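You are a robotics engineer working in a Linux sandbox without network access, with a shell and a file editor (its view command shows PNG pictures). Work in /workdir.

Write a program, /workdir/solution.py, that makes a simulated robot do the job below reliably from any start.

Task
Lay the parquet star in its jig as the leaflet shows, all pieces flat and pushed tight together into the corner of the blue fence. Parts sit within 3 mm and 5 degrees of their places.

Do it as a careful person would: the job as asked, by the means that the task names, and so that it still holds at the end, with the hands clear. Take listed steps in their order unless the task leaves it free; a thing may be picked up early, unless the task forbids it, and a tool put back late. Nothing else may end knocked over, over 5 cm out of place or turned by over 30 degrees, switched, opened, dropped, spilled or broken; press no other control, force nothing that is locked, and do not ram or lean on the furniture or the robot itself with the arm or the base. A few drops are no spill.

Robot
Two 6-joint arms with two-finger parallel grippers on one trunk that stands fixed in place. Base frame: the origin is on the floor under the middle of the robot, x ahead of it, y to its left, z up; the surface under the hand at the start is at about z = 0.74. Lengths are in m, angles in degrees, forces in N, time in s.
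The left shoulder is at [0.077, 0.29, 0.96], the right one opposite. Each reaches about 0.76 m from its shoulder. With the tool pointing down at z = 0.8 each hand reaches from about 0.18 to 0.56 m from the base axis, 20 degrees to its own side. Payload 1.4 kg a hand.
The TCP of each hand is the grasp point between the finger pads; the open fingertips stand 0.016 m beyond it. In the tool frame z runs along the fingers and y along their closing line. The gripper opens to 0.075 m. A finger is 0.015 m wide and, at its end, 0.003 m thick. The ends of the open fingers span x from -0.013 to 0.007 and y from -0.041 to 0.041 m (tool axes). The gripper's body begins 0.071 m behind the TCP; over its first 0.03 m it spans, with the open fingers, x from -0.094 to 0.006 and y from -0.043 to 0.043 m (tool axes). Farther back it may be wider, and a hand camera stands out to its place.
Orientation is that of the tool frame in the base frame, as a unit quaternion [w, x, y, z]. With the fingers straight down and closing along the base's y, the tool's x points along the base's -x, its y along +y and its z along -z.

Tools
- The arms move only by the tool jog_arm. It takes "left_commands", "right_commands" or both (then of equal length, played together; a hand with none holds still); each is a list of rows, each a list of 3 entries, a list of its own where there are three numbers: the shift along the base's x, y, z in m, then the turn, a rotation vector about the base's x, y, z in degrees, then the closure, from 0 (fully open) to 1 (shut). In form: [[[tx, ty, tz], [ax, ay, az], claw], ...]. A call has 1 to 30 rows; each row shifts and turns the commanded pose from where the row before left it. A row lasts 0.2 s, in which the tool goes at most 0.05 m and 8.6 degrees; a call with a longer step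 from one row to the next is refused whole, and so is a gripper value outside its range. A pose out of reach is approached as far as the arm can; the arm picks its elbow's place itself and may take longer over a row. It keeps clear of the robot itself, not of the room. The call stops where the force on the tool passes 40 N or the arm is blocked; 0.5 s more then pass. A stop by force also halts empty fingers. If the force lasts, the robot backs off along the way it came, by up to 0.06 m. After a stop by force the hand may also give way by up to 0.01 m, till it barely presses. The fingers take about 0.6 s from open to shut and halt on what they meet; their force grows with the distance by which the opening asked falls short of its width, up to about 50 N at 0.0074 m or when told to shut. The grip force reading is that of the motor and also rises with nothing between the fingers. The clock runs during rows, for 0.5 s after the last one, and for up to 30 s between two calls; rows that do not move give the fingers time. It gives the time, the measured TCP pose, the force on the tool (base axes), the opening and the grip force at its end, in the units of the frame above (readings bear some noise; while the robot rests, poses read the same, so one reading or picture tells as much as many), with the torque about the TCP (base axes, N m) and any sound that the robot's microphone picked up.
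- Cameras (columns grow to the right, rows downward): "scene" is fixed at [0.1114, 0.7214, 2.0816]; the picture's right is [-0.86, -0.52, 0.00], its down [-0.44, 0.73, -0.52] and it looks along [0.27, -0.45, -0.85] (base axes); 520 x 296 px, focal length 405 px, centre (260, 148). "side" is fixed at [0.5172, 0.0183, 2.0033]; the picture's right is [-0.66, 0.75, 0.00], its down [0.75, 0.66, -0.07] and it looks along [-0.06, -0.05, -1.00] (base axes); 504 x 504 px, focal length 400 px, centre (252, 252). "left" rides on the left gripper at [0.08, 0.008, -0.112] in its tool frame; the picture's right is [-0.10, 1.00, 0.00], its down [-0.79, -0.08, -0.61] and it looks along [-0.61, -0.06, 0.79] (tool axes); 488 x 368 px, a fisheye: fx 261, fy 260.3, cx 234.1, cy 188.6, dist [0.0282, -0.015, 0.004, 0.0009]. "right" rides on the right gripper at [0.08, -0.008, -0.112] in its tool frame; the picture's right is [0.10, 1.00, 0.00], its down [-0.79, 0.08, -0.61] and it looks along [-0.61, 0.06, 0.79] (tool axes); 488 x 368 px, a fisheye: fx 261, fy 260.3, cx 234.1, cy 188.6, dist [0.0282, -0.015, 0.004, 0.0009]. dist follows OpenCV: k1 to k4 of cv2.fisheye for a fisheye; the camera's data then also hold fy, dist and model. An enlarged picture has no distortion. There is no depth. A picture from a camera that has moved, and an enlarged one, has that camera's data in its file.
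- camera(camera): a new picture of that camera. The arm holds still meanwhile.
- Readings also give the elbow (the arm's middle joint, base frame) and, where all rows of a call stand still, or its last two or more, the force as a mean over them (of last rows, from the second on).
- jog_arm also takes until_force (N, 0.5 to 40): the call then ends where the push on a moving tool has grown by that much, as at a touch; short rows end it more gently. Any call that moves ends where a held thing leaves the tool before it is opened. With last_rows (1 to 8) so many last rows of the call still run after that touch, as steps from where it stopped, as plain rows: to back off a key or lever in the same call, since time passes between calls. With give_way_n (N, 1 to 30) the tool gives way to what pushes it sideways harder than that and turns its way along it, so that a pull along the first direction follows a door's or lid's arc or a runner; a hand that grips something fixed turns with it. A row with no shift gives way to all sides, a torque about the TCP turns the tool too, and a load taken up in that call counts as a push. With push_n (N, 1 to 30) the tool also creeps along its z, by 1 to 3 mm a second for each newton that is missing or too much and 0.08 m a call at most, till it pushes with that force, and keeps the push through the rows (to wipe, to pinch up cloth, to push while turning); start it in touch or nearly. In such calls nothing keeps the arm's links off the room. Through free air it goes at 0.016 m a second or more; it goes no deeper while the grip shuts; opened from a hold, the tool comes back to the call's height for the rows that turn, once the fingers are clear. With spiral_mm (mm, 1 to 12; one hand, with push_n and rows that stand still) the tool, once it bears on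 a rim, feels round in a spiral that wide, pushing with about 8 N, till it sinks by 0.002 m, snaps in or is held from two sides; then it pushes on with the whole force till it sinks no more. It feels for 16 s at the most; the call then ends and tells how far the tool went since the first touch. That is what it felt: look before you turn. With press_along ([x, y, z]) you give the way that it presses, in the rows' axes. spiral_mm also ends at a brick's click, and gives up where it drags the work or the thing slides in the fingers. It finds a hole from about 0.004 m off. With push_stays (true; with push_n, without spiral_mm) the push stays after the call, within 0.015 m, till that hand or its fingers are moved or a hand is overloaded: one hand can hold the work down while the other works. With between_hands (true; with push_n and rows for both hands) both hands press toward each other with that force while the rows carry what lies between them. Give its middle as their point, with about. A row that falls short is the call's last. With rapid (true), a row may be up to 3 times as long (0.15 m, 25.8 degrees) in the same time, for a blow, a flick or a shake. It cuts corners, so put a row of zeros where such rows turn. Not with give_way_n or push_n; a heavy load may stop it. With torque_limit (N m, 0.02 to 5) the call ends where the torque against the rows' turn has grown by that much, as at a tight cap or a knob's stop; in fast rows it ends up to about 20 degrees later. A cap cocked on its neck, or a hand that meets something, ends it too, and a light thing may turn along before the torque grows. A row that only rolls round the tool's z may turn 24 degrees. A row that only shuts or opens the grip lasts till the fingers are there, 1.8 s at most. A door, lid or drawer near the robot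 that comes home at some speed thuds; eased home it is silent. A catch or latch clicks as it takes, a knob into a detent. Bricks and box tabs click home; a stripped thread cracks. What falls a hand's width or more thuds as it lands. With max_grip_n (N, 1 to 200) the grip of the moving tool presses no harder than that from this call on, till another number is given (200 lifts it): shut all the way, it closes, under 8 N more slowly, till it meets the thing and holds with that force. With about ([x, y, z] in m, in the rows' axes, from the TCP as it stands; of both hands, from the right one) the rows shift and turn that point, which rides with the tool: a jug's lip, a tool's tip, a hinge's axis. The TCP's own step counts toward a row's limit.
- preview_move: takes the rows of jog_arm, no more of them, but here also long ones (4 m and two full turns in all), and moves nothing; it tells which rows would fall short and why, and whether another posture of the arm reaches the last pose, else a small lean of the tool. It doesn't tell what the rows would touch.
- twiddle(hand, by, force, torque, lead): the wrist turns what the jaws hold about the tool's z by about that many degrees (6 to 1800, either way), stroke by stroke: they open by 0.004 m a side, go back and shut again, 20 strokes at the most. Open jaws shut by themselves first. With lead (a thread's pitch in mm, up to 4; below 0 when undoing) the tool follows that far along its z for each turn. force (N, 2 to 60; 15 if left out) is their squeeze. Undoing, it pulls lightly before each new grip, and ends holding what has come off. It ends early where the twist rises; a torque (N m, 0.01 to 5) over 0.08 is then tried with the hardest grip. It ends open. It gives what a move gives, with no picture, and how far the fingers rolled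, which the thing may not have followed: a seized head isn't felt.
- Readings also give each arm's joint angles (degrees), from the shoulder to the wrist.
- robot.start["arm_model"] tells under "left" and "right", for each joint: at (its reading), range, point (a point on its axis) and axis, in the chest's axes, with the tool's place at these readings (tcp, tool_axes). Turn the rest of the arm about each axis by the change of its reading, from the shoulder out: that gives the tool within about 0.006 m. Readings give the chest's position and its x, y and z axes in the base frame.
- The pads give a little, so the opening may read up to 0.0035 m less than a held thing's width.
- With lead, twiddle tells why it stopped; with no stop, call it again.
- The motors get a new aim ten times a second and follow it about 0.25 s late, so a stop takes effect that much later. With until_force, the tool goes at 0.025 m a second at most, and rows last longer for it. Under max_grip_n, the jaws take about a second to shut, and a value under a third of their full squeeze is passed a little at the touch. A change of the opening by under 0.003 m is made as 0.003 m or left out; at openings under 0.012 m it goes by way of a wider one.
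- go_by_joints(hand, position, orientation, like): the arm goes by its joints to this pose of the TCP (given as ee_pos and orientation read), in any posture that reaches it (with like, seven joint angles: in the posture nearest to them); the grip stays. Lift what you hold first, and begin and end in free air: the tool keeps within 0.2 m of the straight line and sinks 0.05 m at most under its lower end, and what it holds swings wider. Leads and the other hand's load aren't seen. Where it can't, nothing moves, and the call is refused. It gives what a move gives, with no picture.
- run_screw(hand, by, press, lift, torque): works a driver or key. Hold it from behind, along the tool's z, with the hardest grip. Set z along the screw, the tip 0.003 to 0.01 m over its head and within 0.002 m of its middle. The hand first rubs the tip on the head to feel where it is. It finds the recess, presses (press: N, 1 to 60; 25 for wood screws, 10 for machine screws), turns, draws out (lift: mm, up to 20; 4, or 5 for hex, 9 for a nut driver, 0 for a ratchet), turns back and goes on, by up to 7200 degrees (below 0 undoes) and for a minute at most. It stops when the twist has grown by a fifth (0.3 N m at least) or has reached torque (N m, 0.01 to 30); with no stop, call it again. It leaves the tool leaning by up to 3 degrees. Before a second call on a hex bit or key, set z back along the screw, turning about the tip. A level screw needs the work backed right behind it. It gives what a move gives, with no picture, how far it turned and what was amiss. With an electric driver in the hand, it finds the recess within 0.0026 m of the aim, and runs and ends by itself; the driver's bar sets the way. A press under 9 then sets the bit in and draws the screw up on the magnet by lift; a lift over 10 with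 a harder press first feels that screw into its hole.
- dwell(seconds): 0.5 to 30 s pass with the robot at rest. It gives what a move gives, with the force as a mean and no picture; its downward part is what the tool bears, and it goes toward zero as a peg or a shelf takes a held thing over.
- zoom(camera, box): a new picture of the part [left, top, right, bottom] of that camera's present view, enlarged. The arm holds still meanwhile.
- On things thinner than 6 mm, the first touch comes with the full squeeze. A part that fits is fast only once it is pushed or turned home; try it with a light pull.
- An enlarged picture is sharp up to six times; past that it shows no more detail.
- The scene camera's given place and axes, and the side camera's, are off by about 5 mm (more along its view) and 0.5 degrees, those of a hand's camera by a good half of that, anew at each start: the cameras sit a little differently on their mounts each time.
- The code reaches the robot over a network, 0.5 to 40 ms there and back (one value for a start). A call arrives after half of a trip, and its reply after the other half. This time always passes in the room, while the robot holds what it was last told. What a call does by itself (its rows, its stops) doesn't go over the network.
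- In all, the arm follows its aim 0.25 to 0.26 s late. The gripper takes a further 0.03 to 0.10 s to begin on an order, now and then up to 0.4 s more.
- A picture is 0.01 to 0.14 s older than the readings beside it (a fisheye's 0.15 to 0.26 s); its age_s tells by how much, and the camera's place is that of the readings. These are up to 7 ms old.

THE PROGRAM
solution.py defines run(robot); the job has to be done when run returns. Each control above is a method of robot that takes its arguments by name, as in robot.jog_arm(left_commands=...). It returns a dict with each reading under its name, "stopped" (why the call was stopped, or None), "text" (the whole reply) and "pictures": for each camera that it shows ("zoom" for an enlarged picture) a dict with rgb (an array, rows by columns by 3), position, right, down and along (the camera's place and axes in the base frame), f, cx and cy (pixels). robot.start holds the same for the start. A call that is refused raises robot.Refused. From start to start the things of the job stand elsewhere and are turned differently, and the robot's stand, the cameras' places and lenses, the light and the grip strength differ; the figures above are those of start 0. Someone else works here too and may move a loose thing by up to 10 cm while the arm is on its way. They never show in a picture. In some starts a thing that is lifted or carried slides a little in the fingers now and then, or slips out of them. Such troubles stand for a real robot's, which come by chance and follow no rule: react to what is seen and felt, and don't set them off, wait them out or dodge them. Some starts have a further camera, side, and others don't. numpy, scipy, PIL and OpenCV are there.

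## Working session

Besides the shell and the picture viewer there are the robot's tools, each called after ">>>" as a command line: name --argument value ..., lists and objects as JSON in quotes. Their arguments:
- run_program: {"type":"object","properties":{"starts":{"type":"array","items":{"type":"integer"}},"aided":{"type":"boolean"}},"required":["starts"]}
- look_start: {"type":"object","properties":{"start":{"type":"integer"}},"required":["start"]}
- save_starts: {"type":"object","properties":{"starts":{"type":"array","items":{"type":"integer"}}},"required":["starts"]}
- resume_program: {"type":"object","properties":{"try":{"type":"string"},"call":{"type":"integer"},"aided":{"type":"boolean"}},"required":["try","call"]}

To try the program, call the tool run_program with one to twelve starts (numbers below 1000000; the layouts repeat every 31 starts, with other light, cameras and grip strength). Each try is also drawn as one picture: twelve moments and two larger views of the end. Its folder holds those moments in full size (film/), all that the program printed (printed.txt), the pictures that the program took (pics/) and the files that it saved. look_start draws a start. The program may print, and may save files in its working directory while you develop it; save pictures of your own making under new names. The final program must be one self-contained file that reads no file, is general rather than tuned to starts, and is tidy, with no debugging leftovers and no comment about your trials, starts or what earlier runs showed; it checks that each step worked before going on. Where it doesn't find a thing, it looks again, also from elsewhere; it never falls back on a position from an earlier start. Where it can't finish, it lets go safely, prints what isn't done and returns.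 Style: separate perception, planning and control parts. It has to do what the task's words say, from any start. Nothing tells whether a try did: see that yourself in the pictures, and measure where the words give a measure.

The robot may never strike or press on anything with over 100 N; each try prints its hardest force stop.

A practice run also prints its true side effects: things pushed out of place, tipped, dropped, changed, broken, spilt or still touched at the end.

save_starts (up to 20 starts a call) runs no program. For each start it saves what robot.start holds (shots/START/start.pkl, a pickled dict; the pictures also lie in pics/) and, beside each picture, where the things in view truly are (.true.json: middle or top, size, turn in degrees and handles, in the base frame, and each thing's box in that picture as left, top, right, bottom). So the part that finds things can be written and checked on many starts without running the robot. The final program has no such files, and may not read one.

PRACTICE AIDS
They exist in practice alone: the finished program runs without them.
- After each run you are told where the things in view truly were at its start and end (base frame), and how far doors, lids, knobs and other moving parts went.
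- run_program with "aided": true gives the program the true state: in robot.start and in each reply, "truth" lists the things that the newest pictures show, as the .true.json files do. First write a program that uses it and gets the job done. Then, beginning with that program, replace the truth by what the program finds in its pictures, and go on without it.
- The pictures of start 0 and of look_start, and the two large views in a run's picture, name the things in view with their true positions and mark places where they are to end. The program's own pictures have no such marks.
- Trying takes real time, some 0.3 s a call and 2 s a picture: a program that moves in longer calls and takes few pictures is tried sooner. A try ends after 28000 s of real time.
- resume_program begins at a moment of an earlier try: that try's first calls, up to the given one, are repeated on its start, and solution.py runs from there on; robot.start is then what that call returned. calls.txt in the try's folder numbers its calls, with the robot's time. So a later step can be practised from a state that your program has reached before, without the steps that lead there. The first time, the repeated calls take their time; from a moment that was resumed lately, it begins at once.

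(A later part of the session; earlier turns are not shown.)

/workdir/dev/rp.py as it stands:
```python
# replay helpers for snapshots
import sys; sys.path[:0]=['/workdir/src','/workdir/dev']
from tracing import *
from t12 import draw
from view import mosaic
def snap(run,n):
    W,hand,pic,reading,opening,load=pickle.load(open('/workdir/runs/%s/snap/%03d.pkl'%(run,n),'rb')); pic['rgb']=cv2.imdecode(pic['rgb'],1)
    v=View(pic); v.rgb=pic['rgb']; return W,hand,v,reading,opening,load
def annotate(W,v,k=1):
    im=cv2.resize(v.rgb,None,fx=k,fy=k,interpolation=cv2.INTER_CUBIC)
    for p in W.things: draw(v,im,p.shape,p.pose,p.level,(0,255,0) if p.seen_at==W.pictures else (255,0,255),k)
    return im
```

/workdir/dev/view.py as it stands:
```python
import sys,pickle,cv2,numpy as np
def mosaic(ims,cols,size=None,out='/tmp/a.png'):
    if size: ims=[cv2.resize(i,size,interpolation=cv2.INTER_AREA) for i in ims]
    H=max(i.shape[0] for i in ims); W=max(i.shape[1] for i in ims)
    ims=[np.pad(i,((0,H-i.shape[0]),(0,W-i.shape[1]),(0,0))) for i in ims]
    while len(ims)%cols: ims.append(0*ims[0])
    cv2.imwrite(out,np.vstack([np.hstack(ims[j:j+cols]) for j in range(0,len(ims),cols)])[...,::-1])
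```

```bash
cd /workdir/runs; grep -E 'BUTTER|stray|RAKE|RESCUE|rescued|NOTFLAT|STOPPED|ANEW|SEARCH|lower False|picked False|UNFIN|CARRY|stroke lag|seen to' 037_start102/log.txt | cut -c1-150 | head -150
```

```text
  47 SEARCH, have 19
 107       stray r11 1 (508,-429,z9 n1.00) 1.32 flat
 108 CARRY right r11 (508,-428,-96) (508,-427,746 h-96 t12 r0) open 46 -> (-26,-130,90) final cost 1.4
 117 BUTTER tilted r11 (527,-367,823 h-8 t70 r90)
 132       stray r11 1 (550,-385,z16 n0.06) 1.34 
 136       stray r11 2 (550,-385,z17 n0.07) 1.33 
 142       stray r11 2 (550,-387,z15 n0.04) 1.51 
 142 RESCUE right r11 (550,-388,750 h84 t12 r0) open 28 -> (423,-141,764 h-58 t12 r0) cost 4.1
 152    rescued [ 422.34 -141.43]
 152    seen to True
 156       stray r11 1 (420,-141,z27 n-0.05) 1.66 
 162       stray r11 2 (420,-142,z29 n-0.05) 1.67 
 163 RAKE right (422,-141,775 h-36 t0 r0) by [38. 24.] drag cost 1.4
 166     stroke lag [-0.15  1.98 -0.52] F [-4.5 -1.7  0. ]
 167    seen to True
 170 CARRY right r11 (439,-135,124) (439,-136,758 h124 t12 r0) open 46 -> (-26,-130,90) final cost 1.5
 184     stroke lag [-20.14  -5.54   0.65] F [-13.   -3.8   3.5]
 190     stroke lag [-3.7  -4.57  0.39] F [-6.  -2.8  3.8]
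 198       stray r3 1 (546,200,z9 n1.00) 1.38 flat
 198 CARRY left r3 (546,200,-93) (546,199,746 h87 t12 r0) open 46 -> (-145,-26,-180) final cost 2.4
 206 BUTTER tilted r3 (420,-6,823 h-40 t70 r90)
 220       stray r3 1 (460,-33,z33 n-0.05) 1.49 
 224       stray r3 2 (461,-33,z34 n0.02) 1.40 
 230       stray r3 2 (458,-34,z33 n-0.03) 1.47 
 231 RESCUE left r3 (457,-35,768 h35 t12 r0) open 36 -> (373,-95,768 h38 t12 r0) cost 3.1
 238    rescued [373.03 -94.6 ]
 238    seen to True
 246       stray r3 1 (374,-97,z27 n-0.09) 1.53 
 257       stray r3 2 (373,-97,z27 n-0.00) 1.46 
 258 RESCUE right r3 (373,-97,762 h38 t12 r0) open 35 -> (414,73,751 h-2 t12 r0) cost 3.0
 268    rescued [414.96  73.98]
 268    seen to True
 277       stray r3 1 (425,76,z9 n1.00) 1.27 flat
 280       stray r3 2 (409,76,z9 n1.00) 1.18 flat
 286       stray r3 3 (425,76,z9 n1.00) 1.14 flat
 291       stray r3 4 (424,77,z16 n0.10) 1.22 
 298       stray r3 2 (420,77,z17 n0.97) 1.32 
 299 RESCUE left r3 (419,77,752 h-1 t12 r0) open 48 -> (428,75,753 h-2 t12 r0) cost -0.1
 306    rescued [428.85  75.11]
 306    seen to True
 310       stray r3 1 (432,75,z9 n1.00) 1.21 flat
 314       stray r3 2 (430,78,z16 n0.22) 1.18 
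 319       stray r3 3 (430,77,z16 n-0.15) 1.14 
 324       stray r3 4 (431,77,z16 n-0.13) 1.18 
 331       stray r3 2 (434,76,z9 n1.00) 1.21 flat
 333       stray r3 1 (427,79,z18 n0.19) 1.28 
 337       stray r3 2 (436,75,z9 n1.00) 1.21 flat
 337    seen to True
 346       stray r3 1 (433,76,z9 n1.00) 1.22 flat
 350       stray r3 2 (431,79,z16 n0.20) 1.21 
 354       stray r3 3 (432,78,z18 n0.13) 1.15 
 359       stray r3 4 (428,78,z18 n0.11) 1.20 
 365       stray r3 2 (430,78,z18 n0.98) 1.26 
 366 RAKE left (304,78,760 h-91 t0 r0) by [15.  0.]  cost 0.1
 368     stroke lag [-1.13  0.18 -0.19] F [-2.2  2.2  0.8]
 369    seen to True
 374       stray r3 1 (435,75,z9 n1.00) 1.21 flat
 377       stray r3 2 (429,79,z16 n0.18) 1.20 
 380       stray r3 3 (430,78,z17 n-0.13) 1.17 
 385       stray r3 4 (430,76,z14 n0.02) 1.23 
 395       stray r3 2 (429,73,z15 n-0.02) 1.34 
 395 RAKE right (430,80,765 h88 t50 r0) by [ 2. 45.] drag cost 1.1
 399     stroke lag [0.65 1.16 1.01] F [-2.4 -3.1  1.3]
 400    seen to True
 407       stray r3 1 (430,70,z9 n1.00) 1.28 flat
 410       stray r3 2 (432,75,z19 n0.16) 1.28 
 415       stray r3 3 (430,73,z15 n0.12) 1.22 
 427       stray r3 2 (430,70,z14 n-0.01) 1.34 
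 427 RAKE right (433,75,764 h45 t50 r0) by [ 2. 45.] drag cost 1.2
 431     stroke lag [0.05 0.1  1.36] F [-1.9 -3.2  2. ]
 432    seen to True
 437       stray r3 1 (431,74,z16 n0.93) 1.34 
 441       stray r3 2 (430,72,z9 n1.00) 1.21 flat
 446       stray r3 3 (428,75,z17 n-0.11) 1.23 
 452       stray r3 2 (436,47,z18 n0.47) 1.30 
 452 RAKE left (436,49,762 h6 t0 r0) by [ 2. 45.] drag cost 1.2
 455     stroke lag [-0.79  0.04 -1.94] F [ 4.2 -2.  -1.2]
 456    seen to True
 459       stray r3 1 (426,102,z9 n1.00) 1.27 flat
 462       stray r3 2 (428,105,z16 n0.05) 1.28 
 467       stray r3 3 (428,105,z14 n0.03) 1.27 
 473       stray r3 2 (433,104,z9 n1.00) 1.21 flat
 476       stray r3 1 (426,103,z9 n1.00) 1.19 flat
 476    seen to True
 476 CARRY left r3 (431,105,-168) (447,108,746 h12 t12 r0) open 35 -> (-145,-26,-180) final cost 4.2
 479     picked False 35.2
 488       stray r3 1 (435,107,z9 n1.00) 1.16 flat
 492       stray r3 2 (427,105,z14 n0.00) 1.21 
 496       stray r3 3 (427,106,z14 n-0.00) 1.19 
 502       stray r3 4 (429,107,z15 n0.05) 1.20 
 508       stray r3 2 (430,105,z9 n1.00) 1.23 flat
 515 RAKE left (288,105,746 h-8 t0 r0) by [15.  0.]  cost 0.1
 518     stroke lag [-0.45  0.68 -0.71] F [-1.9  0.5  1. ]
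 518    seen to True
 522       stray r3 1 (433,106,z9 n1.00) 1.19 flat
 525       stray r3 2 (429,106,z9 n1.00) 1.17 flat
 529       stray r3 3 (428,106,z14 n-0.01) 1.20 
 536       stray r3 2 (431,106,z9 n1.00) 1.21 flat
 538       stray r3 1 (428,106,z9 n1.00) 1.21 flat
 538    seen to True
 538 CARRY left r3 (431,106,-167) (393,98,744 h13 t0 r0) open 45 -> (-145,-26,-180) final cost 5.0
 541     picked False 44.2
 544       stray r3 1 (430,107,z9 n1.00) 1.19 flat
 544 CARRY left r3 (433,103,-166) (416,99,747 h14 t24 r0) open 35 -> (-145,-26,-180) final cost 4.4
 547     picked False 35.5
 556       stray r3 1 (425,101,z9 n1.00) 1.24 flat
 559       stray r3 2 (427,105,z15 n-0.08) 1.26 
 564       stray r3 3 (428,105,z15 n0.06) 1.21 
 571       stray r3 2 (430,104,z9 n1.00) 1.22 flat
 578 RAKE left (342,53,746 h-28 t0 r0) by [13.  7.]  cost 0.1
 581     stroke lag [-1.04  0.57 -0.41] F [-3.2  2.5  0.9]
 582    seen to True
 586       stray r3 1 (432,104,z9 n1.00) 1.18 flat
 590       stray r3 2 (432,105,z9 n1.00) 1.16 flat
 596       stray r3 3 (430,103,z9 n1.00) 1.14 flat
 602       stray r3 4 (433,104,z9 n1.00) 1.14 flat
 608       stray r3 2 (431,103,z9 n1.00) 1.19 flat
 616 RAKE left (388,60,746 h-135 t0 r0) by [11. 11.]  cost 0.1
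 618     stroke lag [-2.5   1.8  -0.56] F [-1.5  1.4  0.3]
 619    seen to True
 622       stray r3 1 (435,105,z9 n1.00) 1.16 flat
 626       stray r3 2 (434,105,z9 n1.00) 1.14 flat
 631       stray r3 3 (434,106,z9 n1.00) 1.13 flat
 637       stray r3 4 (435,106,z9 n1.00) 1.15 flat
 644       stray r3 2 (432,105,z9 n1.00) 1.21 flat
 651 RAKE left (471,82,746 h-88 t0 r0) by [-13.   7.]  cost 0.1
 654     stroke lag [-2.18  2.45 -1.02] F [ 3.8 -3.6 -1.8]
 654    seen to True
 658       stray r3 1 (435,106,z9 n1.00) 1.19 flat
 662       stray r3 2 (433,105,z9 n1.00) 1.11 flat
 667       stray r3 3 (434,105,z9 n1.00) 1.09 flat
 672       stray r3 4 (430,105,z15 n0.04) 1.17 
 679       stray r3 2 (433,104,z9 n1.00) 1.21 flat
 686 RAKE left (528,159,746 h-88 t0 r0) by [-13.  -8.]  cost 0.1
 688     stroke lag [ 1.82  3.77 -1.12] F [ 5.7 -0.7  1.1]
 689    seen to True
 692       stray r3 1 (428,101,z9 n1.00) 1.16 flat
 696       stray r3 2 (426,102,z9 n1.00) 1.13 flat
 701       stray r3 3 (426,101,z9 n1.00) 1.11 flat
 708       stray r3 4 (422,102,z15 n0.07) 1.17 
 714       stray r3 2 (422,100,z9 n1.00) 1.20 flat
 717       stray r3 1 (425,101,z9 n1.00) 1.19 flat
 717    seen to True
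 717 CARRY left r3 (414,98,14) (397,94,747 h14 t24 r0) open 46 -> (-177,-129,-66) STAGE cost 7.8
 721     picked False 46.5
 732       stray r3 1 (428,103,z9 n1.00) 1.17 flat
 737       stray r3 2 (417,100,z14 n-0.02) 1.17 
 741       stray r3 3 (420,102,z15 n0.02) 1.15 
 747       stray r3 4 (420,102,z15 n0.03) 1.17 
 754       stray r3 2 (426,103,z9 n1.00) 1.19 flat
```

```bash
cd /workdir/runs; grep -nE 'pic|stray|RAKE|RESCUE|CARRY|shut|lower' 037_start102/log.txt | awk '$2>=255 && $2<=480' | cut -c1-130 | head -120
```

```text
127: 256       pic 57 r tip [-0.78  1.39  0.56] seen 8 0.87 J0.78 
128: 257       stray r3 2 (373,-97,z27 n-0.00) 1.46 
129: 258 RESCUE right r3 (373,-97,762 h38 t12 r0) open 35 -> (414,73,751 h-2 t12 r0) cost 3.0
130: 260     lower True [-1.83  0.42  1.88] F [-0.8 -0.2  1.5]
131: 261     shut 18.2
132: 266     lower True [-1.11  1.79  3.81] F [-1.7 -0.5  0.6]
137: 275       pic 58 l tip [1.4  1.83 0.6 ] seen 7 0.84 J0.73 
138: 277       stray r3 1 (425,76,z9 n1.00) 1.27 flat
139: 279       pic 59 l tip [0.78 0.32 0.13] seen 4 0.82 J0.68 
140: 280       stray r3 2 (409,76,z9 n1.00) 1.18 flat
141: 283       pic 60 l tip [-0.63 -2.06 -0.16] seen 5 0.82  
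142: 286       stray r3 3 (425,76,z9 n1.00) 1.14 flat
143: 289       pic 61 l tip [-0.31 -0.39 -0.31] seen 4 0.83 J0.84 
144: 291       stray r3 4 (424,77,z16 n0.10) 1.22 
146: 295       pic 62 l tip [ 0.26  1.36 -0.23] seen 5 0.86 J0.87 
147: 297       pic 63 l tip [ 0.4   0.14 -0.41] seen 7 0.87 J0.81 
148: 298       stray r3 2 (420,77,z17 n0.97) 1.32 
149: 299 RESCUE left r3 (419,77,752 h-1 t12 r0) open 48 -> (428,75,753 h-2 t12 r0) cost -0.1
150: 302     lower True [-1.    0.13  0.34] F [-1.3  1.3  0.4]
151: 302     shut 18.2
152: 305     lower True [-0.86  0.12  0.55] F [-0.3 -1.   0.7]
157: 309       pic 64 l tip [-0.06  0.3   0.02] seen 5 0.83 J0.82 
158: 310       stray r3 1 (432,75,z9 n1.00) 1.21 flat
159: 312       pic 65 l tip [ 0.84  0.41 -0.12] seen 4 0.84 J0.69 
160: 314       stray r3 2 (430,78,z16 n0.22) 1.18 
161: 316       pic 66 l tip [-0.79 -1.3   0.73] seen 5 0.83  
162: 319       stray r3 3 (430,77,z16 n-0.15) 1.14 
163: 321       pic 67 l tip [-0.91 -0.61 -1.01] seen 5 0.79 J0.77 
164: 324       stray r3 4 (431,77,z16 n-0.13) 1.18 
166: 327       pic 68 l tip [1.6  1.82 0.36] seen 5 0.86 J0.81 
167: 329       pic 69 l tip [-0.01  0.09 -0.33] seen 6 0.84 J0.78 
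168: 331       stray r3 2 (434,76,z9 n1.00) 1.21 flat
169: 333       pic 70 l tip [0.16 0.09 0.59] seen 7 0.77 J0.79 
170: 333       stray r3 1 (427,79,z18 n0.19) 1.28 
171: 336       pic 71 l tip [-0.66 -1.32  0.21] seen 4 0.84 J0.87 
172: 337       stray r3 2 (436,75,z9 n1.00) 1.21 flat
175: 339       pic 72 l tip [-0.11 -0.28 -0.22] seen 4 0.85 J0.84 LOST r3 0.46
176: 341       pic 73 l tip [-0.33  0.49 -0.52] seen 7 0.82 J0.86 
177: 343       pic 74 l tip [0.85 0.17 0.2 ] seen 6 0.84 J0.81 
179: 345       pic 75 l tip [ 0.29  0.54 -0.12] seen 6 0.85 J0.84 
180: 346       stray r3 1 (433,76,z9 n1.00) 1.22 flat
181: 348       pic 76 l tip [ 0.65  0.02 -0.38] seen 4 0.85 J0.69 
182: 350       stray r3 2 (431,79,z16 n0.20) 1.21 
183: 352       pic 77 l tip [-0.7  -1.26  0.39] seen 5 0.88  
184: 354       stray r3 3 (432,78,z18 n0.13) 1.15 
185: 356       pic 78 l tip [-0.03 -0.51 -0.51] seen 6 0.83 J0.81 
186: 359       stray r3 4 (428,78,z18 n0.11) 1.20 
188: 362       pic 79 l tip [0.45 1.44 0.7 ] seen 5 0.87 J0.88 
189: 364       pic 80 l tip [ 0.11  0.41 -0.68] seen 6 0.85 J0.79 
190: 365       stray r3 2 (430,78,z18 n0.98) 1.26 
191: 366 RAKE left (304,78,760 h-91 t0 r0) by [15.  0.]  cost 0.1
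192: 368     lower True [-0.38 -0.31  1.97] F [-0.1  0.4  0.9]
197: 373       pic 81 l tip [-0.11 -1.2   0.36] seen 6 0.84 J0.83 
198: 374       stray r3 1 (435,75,z9 n1.00) 1.21 flat
199: 376       pic 82 l tip [ 0.53  0.83 -0.01] seen 6 0.84 J0.73 
200: 377       stray r3 2 (429,79,z16 n0.18) 1.20 
201: 379       pic 83 l tip [-0.24 -1.52  0.44] seen 6 0.87 J0.82 
202: 380       stray r3 3 (430,78,z17 n-0.13) 1.17 
203: 383       pic 84 l tip [ 0.1  -0.04 -1.41] seen 5 0.85 J0.84 
204: 385       stray r3 4 (430,76,z14 n0.02) 1.23 
206: 391       pic 85 r tip [ 1.81 -1.33  0.24] seen 6 0.86 J0.78 
207: 394       pic 86 r tip [-0.49 -0.69 -0.68] seen 10 0.80 J0.71 FOUND r3(429,42,-2)
208: 395       stray r3 2 (429,73,z15 n-0.02) 1.34 
209: 395 RAKE right (430,80,765 h88 t50 r0) by [ 2. 45.] drag cost 1.1
214: 406       pic 87 l tip [0.71 1.77 0.76] seen 7 0.86 J0.78 
215: 407       stray r3 1 (430,70,z9 n1.00) 1.28 flat
216: 409       pic 88 l tip [ 0.22 -0.45 -0.57] seen 6 0.82 J0.67 
217: 410       stray r3 2 (432,75,z19 n0.16) 1.28 
218: 414       pic 89 l tip [-0.51 -1.05  0.6 ] seen 7 0.79 J0.75 
219: 415       stray r3 3 (430,73,z15 n0.12) 1.22 
221: 423       pic 90 r tip [ 0.42 -0.44 -0.05] seen 6 0.79  
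222: 426       pic 91 r tip [-1.36  2.   -0.12] seen 7 0.84 J0.88 
223: 427       stray r3 2 (430,70,z14 n-0.01) 1.34 
224: 427 RAKE right (433,75,764 h45 t50 r0) by [ 2. 45.] drag cost 1.2
229: 436       pic 92 l tip [ 0.33  1.55 -0.03] seen 7 0.85 J0.77 
230: 437       stray r3 1 (431,74,z16 n0.93) 1.34 
231: 439       pic 93 l tip [ 0.65  0.11 -0.64] seen 6 0.84 J0.69 
232: 441       stray r3 2 (430,72,z9 n1.00) 1.21 flat
233: 444       pic 94 l tip [-0.69 -1.71  0.56] seen 7 0.78 J0.69 
234: 446       stray r3 3 (428,75,z17 n-0.11) 1.23 
236: 449       pic 95 l tip [0.35 1.83 0.11] seen 5 0.87 J0.82 
237: 451       pic 96 l tip [ 0.26 -0.33 -0.87] seen 6 0.84 J0.80 
238: 452       stray r3 2 (436,47,z18 n0.47) 1.30 
239: 452 RAKE left (436,49,762 h6 t0 r0) by [ 2. 45.] drag cost 1.2
244: 458       pic 97 l tip [-0.73  0.63  0.13] seen 6 0.79 J0.79 
245: 459       stray r3 1 (426,102,z9 n1.00) 1.27 flat
246: 460       pic 98 l tip [ 0.05  0.16 -0.33] seen 7 0.79 J0.73 
247: 462       stray r3 2 (428,105,z16 n0.05) 1.28 
248: 464       pic 99 l tip [-0.2  -0.83  1.08] seen 6 0.77  
249: 467       stray r3 3 (428,105,z14 n0.03) 1.27 
251: 470       pic 100 l tip [-0.05  0.5  -0.2 ] seen 6 0.89 J0.87 
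252: 471       pic 101 l tip [-0.84 -1.31 -0.16] seen 4 0.85 J0.87 
253: 473       stray r3 2 (433,104,z9 n1.00) 1.21 flat
254: 475       pic 102 l tip [-0.2  -0.03 -0.6 ] seen 7 0.76 J0.90 
255: 476       stray r3 1 (426,103,z9 n1.00) 1.19 flat
258: 476 CARRY left r3 (431,105,-168) (447,108,746 h12 t12 r0) open 35 -> (-145,-26,-180) final cost 4.2
259: 478     lower True [-1.19  1.4  -0.  ] F [-0.2  1.4  1. ]
260: 478     shut 18.2
261: 479     picked False 35.2
```

```bash
cd /workdir/dev; cat > s13.py <<'E'
from rp import *
run=sys.argv[1]; ims=[]
for n in map(int,sys.argv[3:]):
    W,hand,v,*_=snap(run,n); im=np.clip(v.rgb*1.3,0,255).astype(np.uint8); cv2.putText(im,str(n),(4,14),0,.5,(255,255,0),1); ims.append(im)
mosaic(ims,int(sys.argv[2]))
E
python s13.py 037_start102 3 58 59 60 61 62 63 68 69 70 85 86 95
```

```text
(no output)
```

View /tmp/a.png

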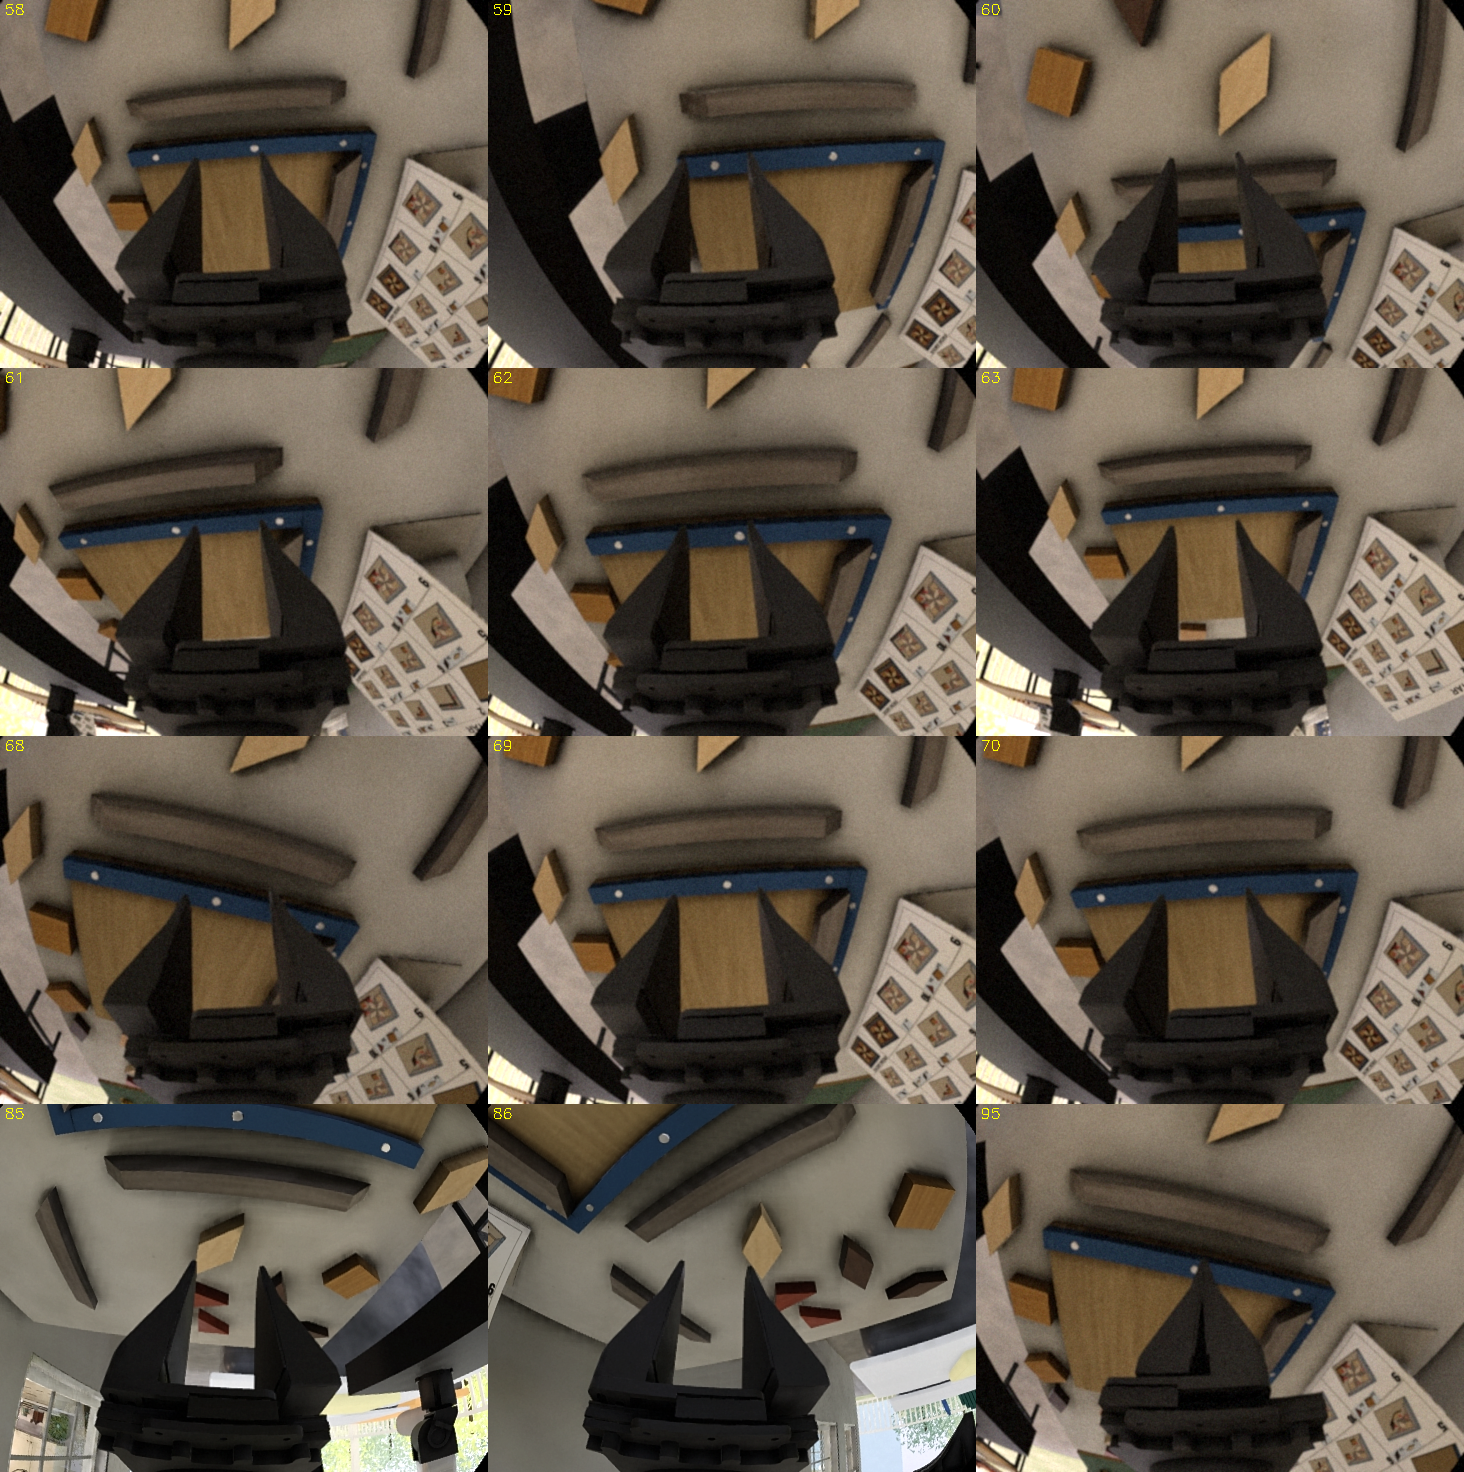

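```bash
cd /workdir/runs; grep -E 'BUTTER|stray . *[a-z0-9]* 2 |RAKE|RESCUE|NOTFLAT|STOPPED|ANEW|SEARCH|lower False|picked False|UNFIN|=====|shut 1' 037_start104/log.txt | cut -c1-130 | awk '{ if ($2=="stray") {last=$0} else { if (($2=="RAKE"||$2=="RESCUE") && last!="") print last; last=""; print } }' | head -210
```

```text
  46 ===== A
  62 BUTTER tilted r12 (575,-294,825 h1 t70 r90)
 113       stray r12 2 (631,-121,z17 n0.56) 1.05 
 114 RAKE right (596,-252,762 h-43 t18 r0) by [ 4. 14.]  cost 0.3
 148       stray r12 2 (628,-83,z24 n0.59) 1.16 
 149 RAKE right (596,-64,771 h61 t36 r0) by [ 17. -10.]  cost 0.6
 184       stray r12 2 (632,-92,z19 n0.59) 1.12 
 184 RAKE right (632,-223,745 h60 t36 r0) by [ 0. 15.]  cost 0.4
 219       stray r12 2 (633,-95,z17 n0.58) 1.18 
 220 RAKE right (664,-214,742 h-20 t36 r0) by [-4. 14.]  cost 0.4
 254       stray r12 2 (627,-97,z24 n0.59) 1.14 
 255 RAKE right (593,-87,772 h80 t50 r0) by [19. -5.]  cost 0.7
 296       stray r12 2 (634,-87,z19 n0.72) 1.00 
 296 RAKE left (663,19,744 h-34 t50 r0) by [ -4. -14.]  cost 1.2
 335       stray r12 2 (630,-104,z18 n0.58) 1.17 
 336 RAKE right (658,-152,737 h39 t36 r0) by [-7. 13.]  cost 0.4
 338     lower False [-0.3   0.35  6.27] F [-8.8 -1.8  8.1]
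 367       stray r12 2 (631,-112,z17 n0.59) 1.08 
 367 RAKE right (631,-246,750 h-2 t36 r0) by [ 0. 15.]  cost 0.4
 404       stray r12 2 (623,-105,z28 n0.67) 0.79 
 405 RAKE left (586,-41,775 h-56 t50 r0) by [ 25. -43.]  cost 1.4
 441       stray r12 2 (628,-112,z20 n0.58) 1.18 
 442 RAKE right (652,-199,739 h38 t36 r0) by [-4. 14.]  cost 0.4
 473       stray r12 2 (629,-107,z20 n0.60) 1.10 
 474 RAKE right (629,-257,753 h-41 t36 r0) by [ 0. 15.]  cost 0.4
 508       stray r12 2 (630,-111,z17 n0.58) 1.16 
 509 RAKE right (667,-175,743 h-2 t36 r0) by [-7. 13.]  cost 0.4
 539       stray r12 2 (627,-112,z21 n0.58) 1.17 
 540 RAKE right (585,-186,771 h-42 t36 r0) by [ 8. 13.]  cost 0.4
 572       stray r12 2 (627,-106,z21 n0.58) 1.14 
 572 RAKE right (591,-44,771 h79 t50 r0) by [  8. -13.]  cost 1.2
 612       stray r12 2 (627,-100,z23 n0.59) 1.14 
 612 RAKE right (599,-50,771 h39 t36 r0) by [ 10. -17.]  cost 1.2
 646       stray r12 2 (629,-116,z18 n0.58) 1.19 
 647 RAKE right (629,-246,743 h38 t36 r0) by [ 0. 15.]  cost 0.4
 682       stray r12 2 (630,-107,z18 n0.58) 1.18 
 682 RAKE right (662,-164,744 h19 t36 r0) by [-7. 13.]  cost 0.6
 717       stray r12 2 (626,-109,z22 n0.59) 1.20 
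 717 RAKE right (585,-180,770 h59 t36 r0) by [10. 17.]  cost 1.2
 754       stray r12 2 (631,-110,z17 n0.59) 1.15 
 754 RAKE right (665,-129,743 h58 t50 r0) by [-13.   7.]  cost 0.6
 792       stray r12 2 (628,-100,z21 n0.57) 1.17 
 792 RAKE right (584,-176,774 h-41 t50 r0) by [10. 17.]  cost 1.1
 826       stray r12 2 (628,-107,z20 n0.57) 1.12 
 827 RAKE right (628,-236,744 h59 t50 r0) by [ 0. 15.]  cost 0.9
 862       stray r12 2 (628,-116,z20 n0.58) 1.16 
 863 RAKE right (628,-260,752 h-22 t36 r0) by [ 0. 15.]  cost 1.0
 899       stray r12 2 (630,-104,z18 n0.58) 1.18 
 900 RAKE right (657,-204,744 h-1 t36 r0) by [-4. 14.]  cost 0.6
 935       stray r12 2 (625,-109,z25 n0.58) 1.15 
 935 RAKE right (581,-65,772 h79 t50 r0) by [ 14. -14.]  cost 0.7
 975       stray r12 2 (631,-106,z18 n0.63) 1.12 
 976 RAKE right (631,-235,743 h19 t36 r0) by [ 0. 15.]  cost 0.7
1015       stray r12 2 (627,-107,z22 n0.60) 1.16 
1015 RAKE right (592,-237,770 h-21 t36 r0) by [ 8. 29.]  cost 1.4
1052       stray r12 2 (628,-116,z20 n0.59) 1.16 
1053 RAKE right (597,-108,771 h78 t50 r0) by [14. -4.]  cost 1.2
1088       stray r12 2 (624,-107,z25 n0.58) 1.17 
1089 RAKE right (578,-187,775 h19 t36 r0) by [18. 30.]  cost 0.9
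1121       stray r12 2 (627,-113,z21 n0.59) 1.17 
1122 RAKE right (595,-81,771 h58 t36 r0) by [ 11. -11.]  cost 1.3
1156       stray r12 2 (629,-109,z19 n0.59) 1.14 
1157 RAKE right (653,-200,739 h19 t36 r0) by [-4. 14.]  cost 1.3
1194       stray r12 2 (630,-108,z19 n0.59) 1.18 
1194 RAKE right (606,-18,771 h39 t36 r0) by [  4. -14.]  cost 1.6
1231       stray r12 2 (627,-110,z21 n0.59) 1.16 
1231 RAKE right (587,-180,770 h-2 t36 r0) by [ 8. 13.]  cost 1.7
1272       stray r12 2 (631,-110,z18 n0.64) 1.13 
1272 RAKE right (661,-224,743 h-22 t36 r0) by [-4. 14.]  cost 1.4
1308       stray r12 2 (626,-108,z23 n0.59) 1.13 
1308 RAKE right (583,-184,771 h79 t36 r0) by [10. 17.]  cost 1.6
1344       stray r12 2 (627,-113,z20 n0.59) 1.20 
1345 RAKE right (601,-12,773 h78 t50 r0) by [  4. -14.]  cost 1.8
1383       stray r12 2 (630,-114,z17 n0.57) 1.15 
1384 RAKE right (673,-157,742 h18 t36 r0) by [-11.  11.]  cost 1.1
1420       stray r12 2 (626,-113,z23 n0.59) 1.17 
1420 RAKE right (579,-193,777 h-42 t50 r0) by [13. 22.]  cost 1.3
1455       stray r12 2 (629,-118,z19 n0.58) 1.15 
1456 RAKE right (656,-166,737 h38 t36 r0) by [-7. 13.]  cost 1.1
1458     lower False [-1.33 -2.55  6.35] F [2.4 2.2 6.8]
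1488       stray r12 2 (625,-120,z23 n0.59) 1.18 
1489 RAKE right (594,-6,779 h18 t36 r0) by [  8. -29.]  cost 0.8
1524       stray r12 2 (626,-107,z23 n0.58) 1.20 
1524 RAKE right (582,-182,771 h39 t50 r0) by [13. 22.]  cost 1.7
1559       stray r12 2 (632,-105,z17 n0.64) 1.04 
1559 RAKE right (632,-248,749 h-21 t36 r0) by [ 0. 15.]  cost 1.7
1595       stray r12 2 (632,-110,z17 n0.64) 1.07 
1595 RAKE right (632,-241,743 h58 t36 r0) by [ 0. 15.]  cost 1.8
1630       stray r12 2 (630,-111,z19 n0.64) 1.07 
1631 RAKE right (657,-213,736 h18 t36 r0) by [-4. 14.]  cost 1.0
1633     lower False [-0.41 -5.05  7.01] F [-6.2 -1.3 10.5]
1667       stray r12 2 (624,-111,z25 n0.59) 1.13 
1668 RAKE right (588,-132,771 h-1 t36 r0) by [22. 12.]  cost 1.3
1705       stray r12 2 (628,-115,z20 n0.58) 1.16 
1705 RAKE right (628,-271,753 h-42 t50 r0) by [ 0. 15.]  cost 0.8
1743       stray r12 2 (631,-110,z17 n0.64) 1.07 
1743 RAKE right (606,-14,772 h18 t50 r0) by [  4. -14.]  cost 2.0
1779       stray r12 2 (630,-115,z18 n0.62) 1.15 
1780 RAKE right (658,-221,742 h-2 t36 r0) by [-4. 14.]  cost 1.5
1815       stray r12 2 (625,-110,z24 n0.58) 1.14 
1816 RAKE right (582,-184,771 h-21 t36 r0) by [13. 22.]  cost 1.7
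1847       stray r12 2 (625,-102,z25 n0.59) 1.18 
1847 RAKE right (584,-143,772 h59 t36 r0) by [18. 18.]  cost 1.3
1876       stray r12 2 (629,-106,z20 n0.57) 1.15 
1877 RAKE right (660,-223,754 h-41 t50 r0) by [-4. 14.]  cost 1.8
1909       stray r12 2 (630,-115,z18 n0.64) 1.10 
1909 RAKE right (594,-248,773 h-42 t50 r0) by [ 4. 14.]  cost 1.8
1943       stray r12 2 (628,-119,z20 n0.62) 1.05 
1944 RAKE right (597,-66,772 h38 t50 r0) by [  8. -13.]  cost 1.4
1975       stray r12 2 (628,-113,z20 n0.57) 1.15 
1976 RAKE right (597,2,772 h58 t50 r0) by [  4. -14.]  cost 0.6
2005       stray r12 2 (629,-104,z19 n0.57) 1.13 
2006 RAKE right (653,-191,744 h59 t50 r0) by [-4. 14.]  cost 1.8
2007     lower False [4.76 0.96 9.73] F [-7.6 -1.   9.1]
2034       stray r12 2 (628,-108,z20 n0.58) 1.15 
2034 RAKE right (594,-237,769 h19 t18 r0) by [ 4. 14.]  cost 2.1
2062       stray r12 2 (630,-113,z17 n0.58) 1.10 
2062 RAKE right (672,-125,743 h58 t50 r0) by [-14.   4.]  cost 2.0
2089       stray r12 2 (624,-111,z25 n0.59) 1.16 
2090 RAKE right (583,-152,771 h-41 t36 r0) by [18. 18.]  cost 1.3
2117       stray r12 2 (629,-110,z18 n0.57) 1.13 
2117 RAKE right (656,-208,734 h38 t36 r0) by [-4. 14.]  cost 2.0
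2119     lower False [2.19 4.47 9.39] F [2.8 0.4 8.7]
2157 BUTTER tilted r1 (590,194,825 h-11 t70 r90)
2206 ===== B
2220     lower False [ 0.61  0.13 14.35] F [ 0.5  1.6 12. ]
2220     picked False 45.8
2226 BUTTER level r13 (615,-413,798 h-74 t45 r0)
2258       stray r13 2 (622,-318,z21 n0.46) 0.93 
2258 RAKE right (629,-318,769 h3 t36 r0) by [45.  2.] drag cost 1.5
2370     shut 18.4
2370     picked False 42.3
2399       stray r2 2 (631,318,z17 n0.04) 1.04 
2399 RAKE left (638,319,766 h22 t36 r0) by [ 40. -21.] drag cost 1.5
2430       stray r2 2 (632,315,z15 n0.07) 1.13 
2430 RAKE left (638,312,765 h-27 t36 r0) by [ 40. -21.] drag cost 1.5
2459       stray r2 2 (629,313,z16 n-0.05) 1.07 
2459 RAKE left (634,308,767 h-59 t50 r0) by [ 40. -21.] drag cost 1.6
2491       stray r2 2 (629,315,z15 n0.06) 1.13 
2491 RAKE left (635,318,766 h42 t50 r0) by [ 40. -20.] drag cost 1.8
2517       stray r2 2 (630,317,z16 n0.12) 1.19 
2517 RAKE left (636,316,766 h2 t50 r0) by [ 40. -20.] drag cost 1.8
2548       stray r2 2 (628,318,z18 n0.05) 1.09 
2548 RAKE left (634,314,768 h-38 t50 r0) by [ 39. -22.] drag cost 2.4
2580       stray r2 2 (627,314,z17 n0.08) 1.15 
2580 RAKE left (634,313,766 h1 t36 r0) by [ 41. -19.] drag cost 3.0
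2611       stray r2 2 (627,315,z17 n0.07) 1.08 
2611 RAKE left (634,312,768 h-19 t50 r0) by [ 41. -19.] drag cost 3.4
2646       stray r2 2 (627,315,z17 n0.15) 1.14 
2647 RESCUE left r2 (628,318,752 h64 t35 r0) open 39 -> (600,131,754 h9 t35 r0) cost 3.7
2651     shut 18.4
2688       stray r2 2 (606,140,z24 n0.06) 1.00 
2688 RAKE left (610,144,774 h24 t36 r0) by [-4. 45.] drag cost 1.4
2723       stray r2 2 (602,135,z16 n0.21) 1.02 
2723 RAKE left (608,133,765 h3 t36 r0) by [  8. -44.] drag cost 1.4
2758       stray r2 2 (612,131,z20 n0.56) 1.04 
2758 RAKE left (496,131,761 h-77 t0 r0) by [15.  0.]  cost 0.1
2793       stray r2 2 (606,137,z18 n0.31) 1.03 
2793 RAKE left (610,132,766 h-37 t36 r0) by [  7. -44.] drag cost 1.5
2824       stray r2 2 (608,135,z17 n0.28) 0.96 
2824 RAKE left (609,128,767 h-79 t50 r0) by [  8. -44.] drag cost 1.6
2859       stray r2 2 (622,128,z17 n0.53) 1.01 
2859 RAKE left (495,128,759 h23 t0 r0) by [15.  0.]  cost 0.1
2892       stray r2 2 (609,138,z19 n0.25) 1.01 
2892 RAKE left (613,144,769 h44 t50 r0) by [-7. 44.] drag cost 1.8
2923       stray r2 2 (605,136,z21 n0.10) 1.07 
2923 RAKE left (610,133,771 h-17 t50 r0) by [  7. -44.] drag cost 1.9
2954       stray r2 2 (610,139,z21 n0.17) 1.03 
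2954 RAKE left (613,133,771 h-56 t50 r0) by [  6. -45.] drag cost 1.9
2988       stray r2 2 (607,134,z16 n0.20) 1.03 
2989 RAKE left (612,135,766 h23 t50 r0) by [  9. -44.] drag cost 2.5
3012       stray r2 2 (609,136,z18 n0.06) 1.25 
3012 RAKE left (613,141,767 h43 t36 r0) by [-8. 44.] drag cost 3.0
3031       stray r2 2 (608,135,z15 n0.08) 1.22 
3032 RAKE left (611,129,764 h-57 t36 r0) by [  9. -44.] drag cost 2.7
3055       stray r2 2 (608,134,z15 n0.06) 1.25 
3055 RAKE left (613,131,764 h-17 t36 r0) by [  9. -44.] drag cost 3.0
3091       stray r2 2 (613,135,z19 n0.36) 1.01 
3091 RAKE left (619,133,769 h3 t50 r0) by [  7. -44.] drag cost 2.6
3129       stray r2 2 (614,134,z17 n0.27) 0.98 
3129 RAKE left (619,129,767 h-37 t50 r0) by [  8. -44.] drag cost 2.8
3151       stray r2 2 (612,130,z14 n0.05) 1.31 
3151 RAKE left (617,130,764 h23 t36 r0) by [  9. -44.] drag cost 2.9
3221 NOTFLAT r2
3236 NOTFLAT r2
3245       stray r2 2 (480,25,z27 n0.91) 1.47 
3246 RAKE left (470,-15,768 h75 t0 r0) by [17. 63.]  cost 1.4
3268 BUTTER level r2 (475,195,793 h-29 t12 r0)
3307 ===== S1
3317 BUTTER level s11 (527,-295,796 h-55 t24 r0)
3338       stray s11 2 (522,-299,z35 n0.97) 1.79 
3339 RESCUE right s11 (521,-300,770 h34 t12 r0) open 71 -> (383,-61,764 h62 t12 r0) cost 0.3
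3398 ===== T1
3433 ===== T2
3441 BUTTER level t0 (513,52,793 h6 t12 r0)
3462 BUTTER tilted t14 (472,-31,839 h33 t70 r0)
3481       stray t14 2 (487,-17,z36 n-0.03) 1.71 
3481 RESCUE right t14 (486,-18,771 h28 t12 r0) open 36 -> (468,-102,772 h62 t12 r0) cost 3.1
3484     shut 18.2
3498       stray t14 2 (471,-90,z31 n0.01) 1.58 
3498 RAKE right (450,-79,782 h87 t0 r0) by [ 40. -20.]  cost 1.4
3526 ===== D1
3555 NOTFLAT m15
3574 BUTTER level m15 (499,-69,797 h41 t24 r0)
3595 ===== D2
3602 BUTTER level w16 (384,-117,796 h46 t12 r0)
3625       stray w16 2 (392,-143,z40 n-0.06) 1.29 
3625 RAKE right (382,-123,791 h25 t0 r0) by [ 19. -41.]  cost 1.2
3646       stray w16 2 (390,-143,z43 n0.06) 1.38 
3646 RAKE right (381,-123,795 h115 t0 r0) by [ 19. -41.]  cost 1.3
```

```bash
cd /workdir; ls; wc -l src/*.py; cat solution.py | head -20; ls runs | tail -20
```

```text
dev
peek.py
pics
runs
shots
solution.py
src
start0
util.py
   283 src/a_geometry.py
   152 src/b_robot.py
   269 src/c_vision.py
   645 src/d_world.py
   110 src/e_slide.py
   666 src/f_plan.py
   190 src/g_control.py
   390 src/h_job.py
  2705 total
import sys; sys.path[:0]=['/workdir/dev','/workdir/src']
import butter
def run(robot): butter.go2(robot,.5,.35)
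034_start103
034_start104
034_start105
034_start106
034_start107
034_start109
034_start110
034_start111
034_start112
034_start114
034_start118
035_start118
036_start102
036_start104
036_start106
036_start109
037_start102
037_start104
037_start106
037_start109
```

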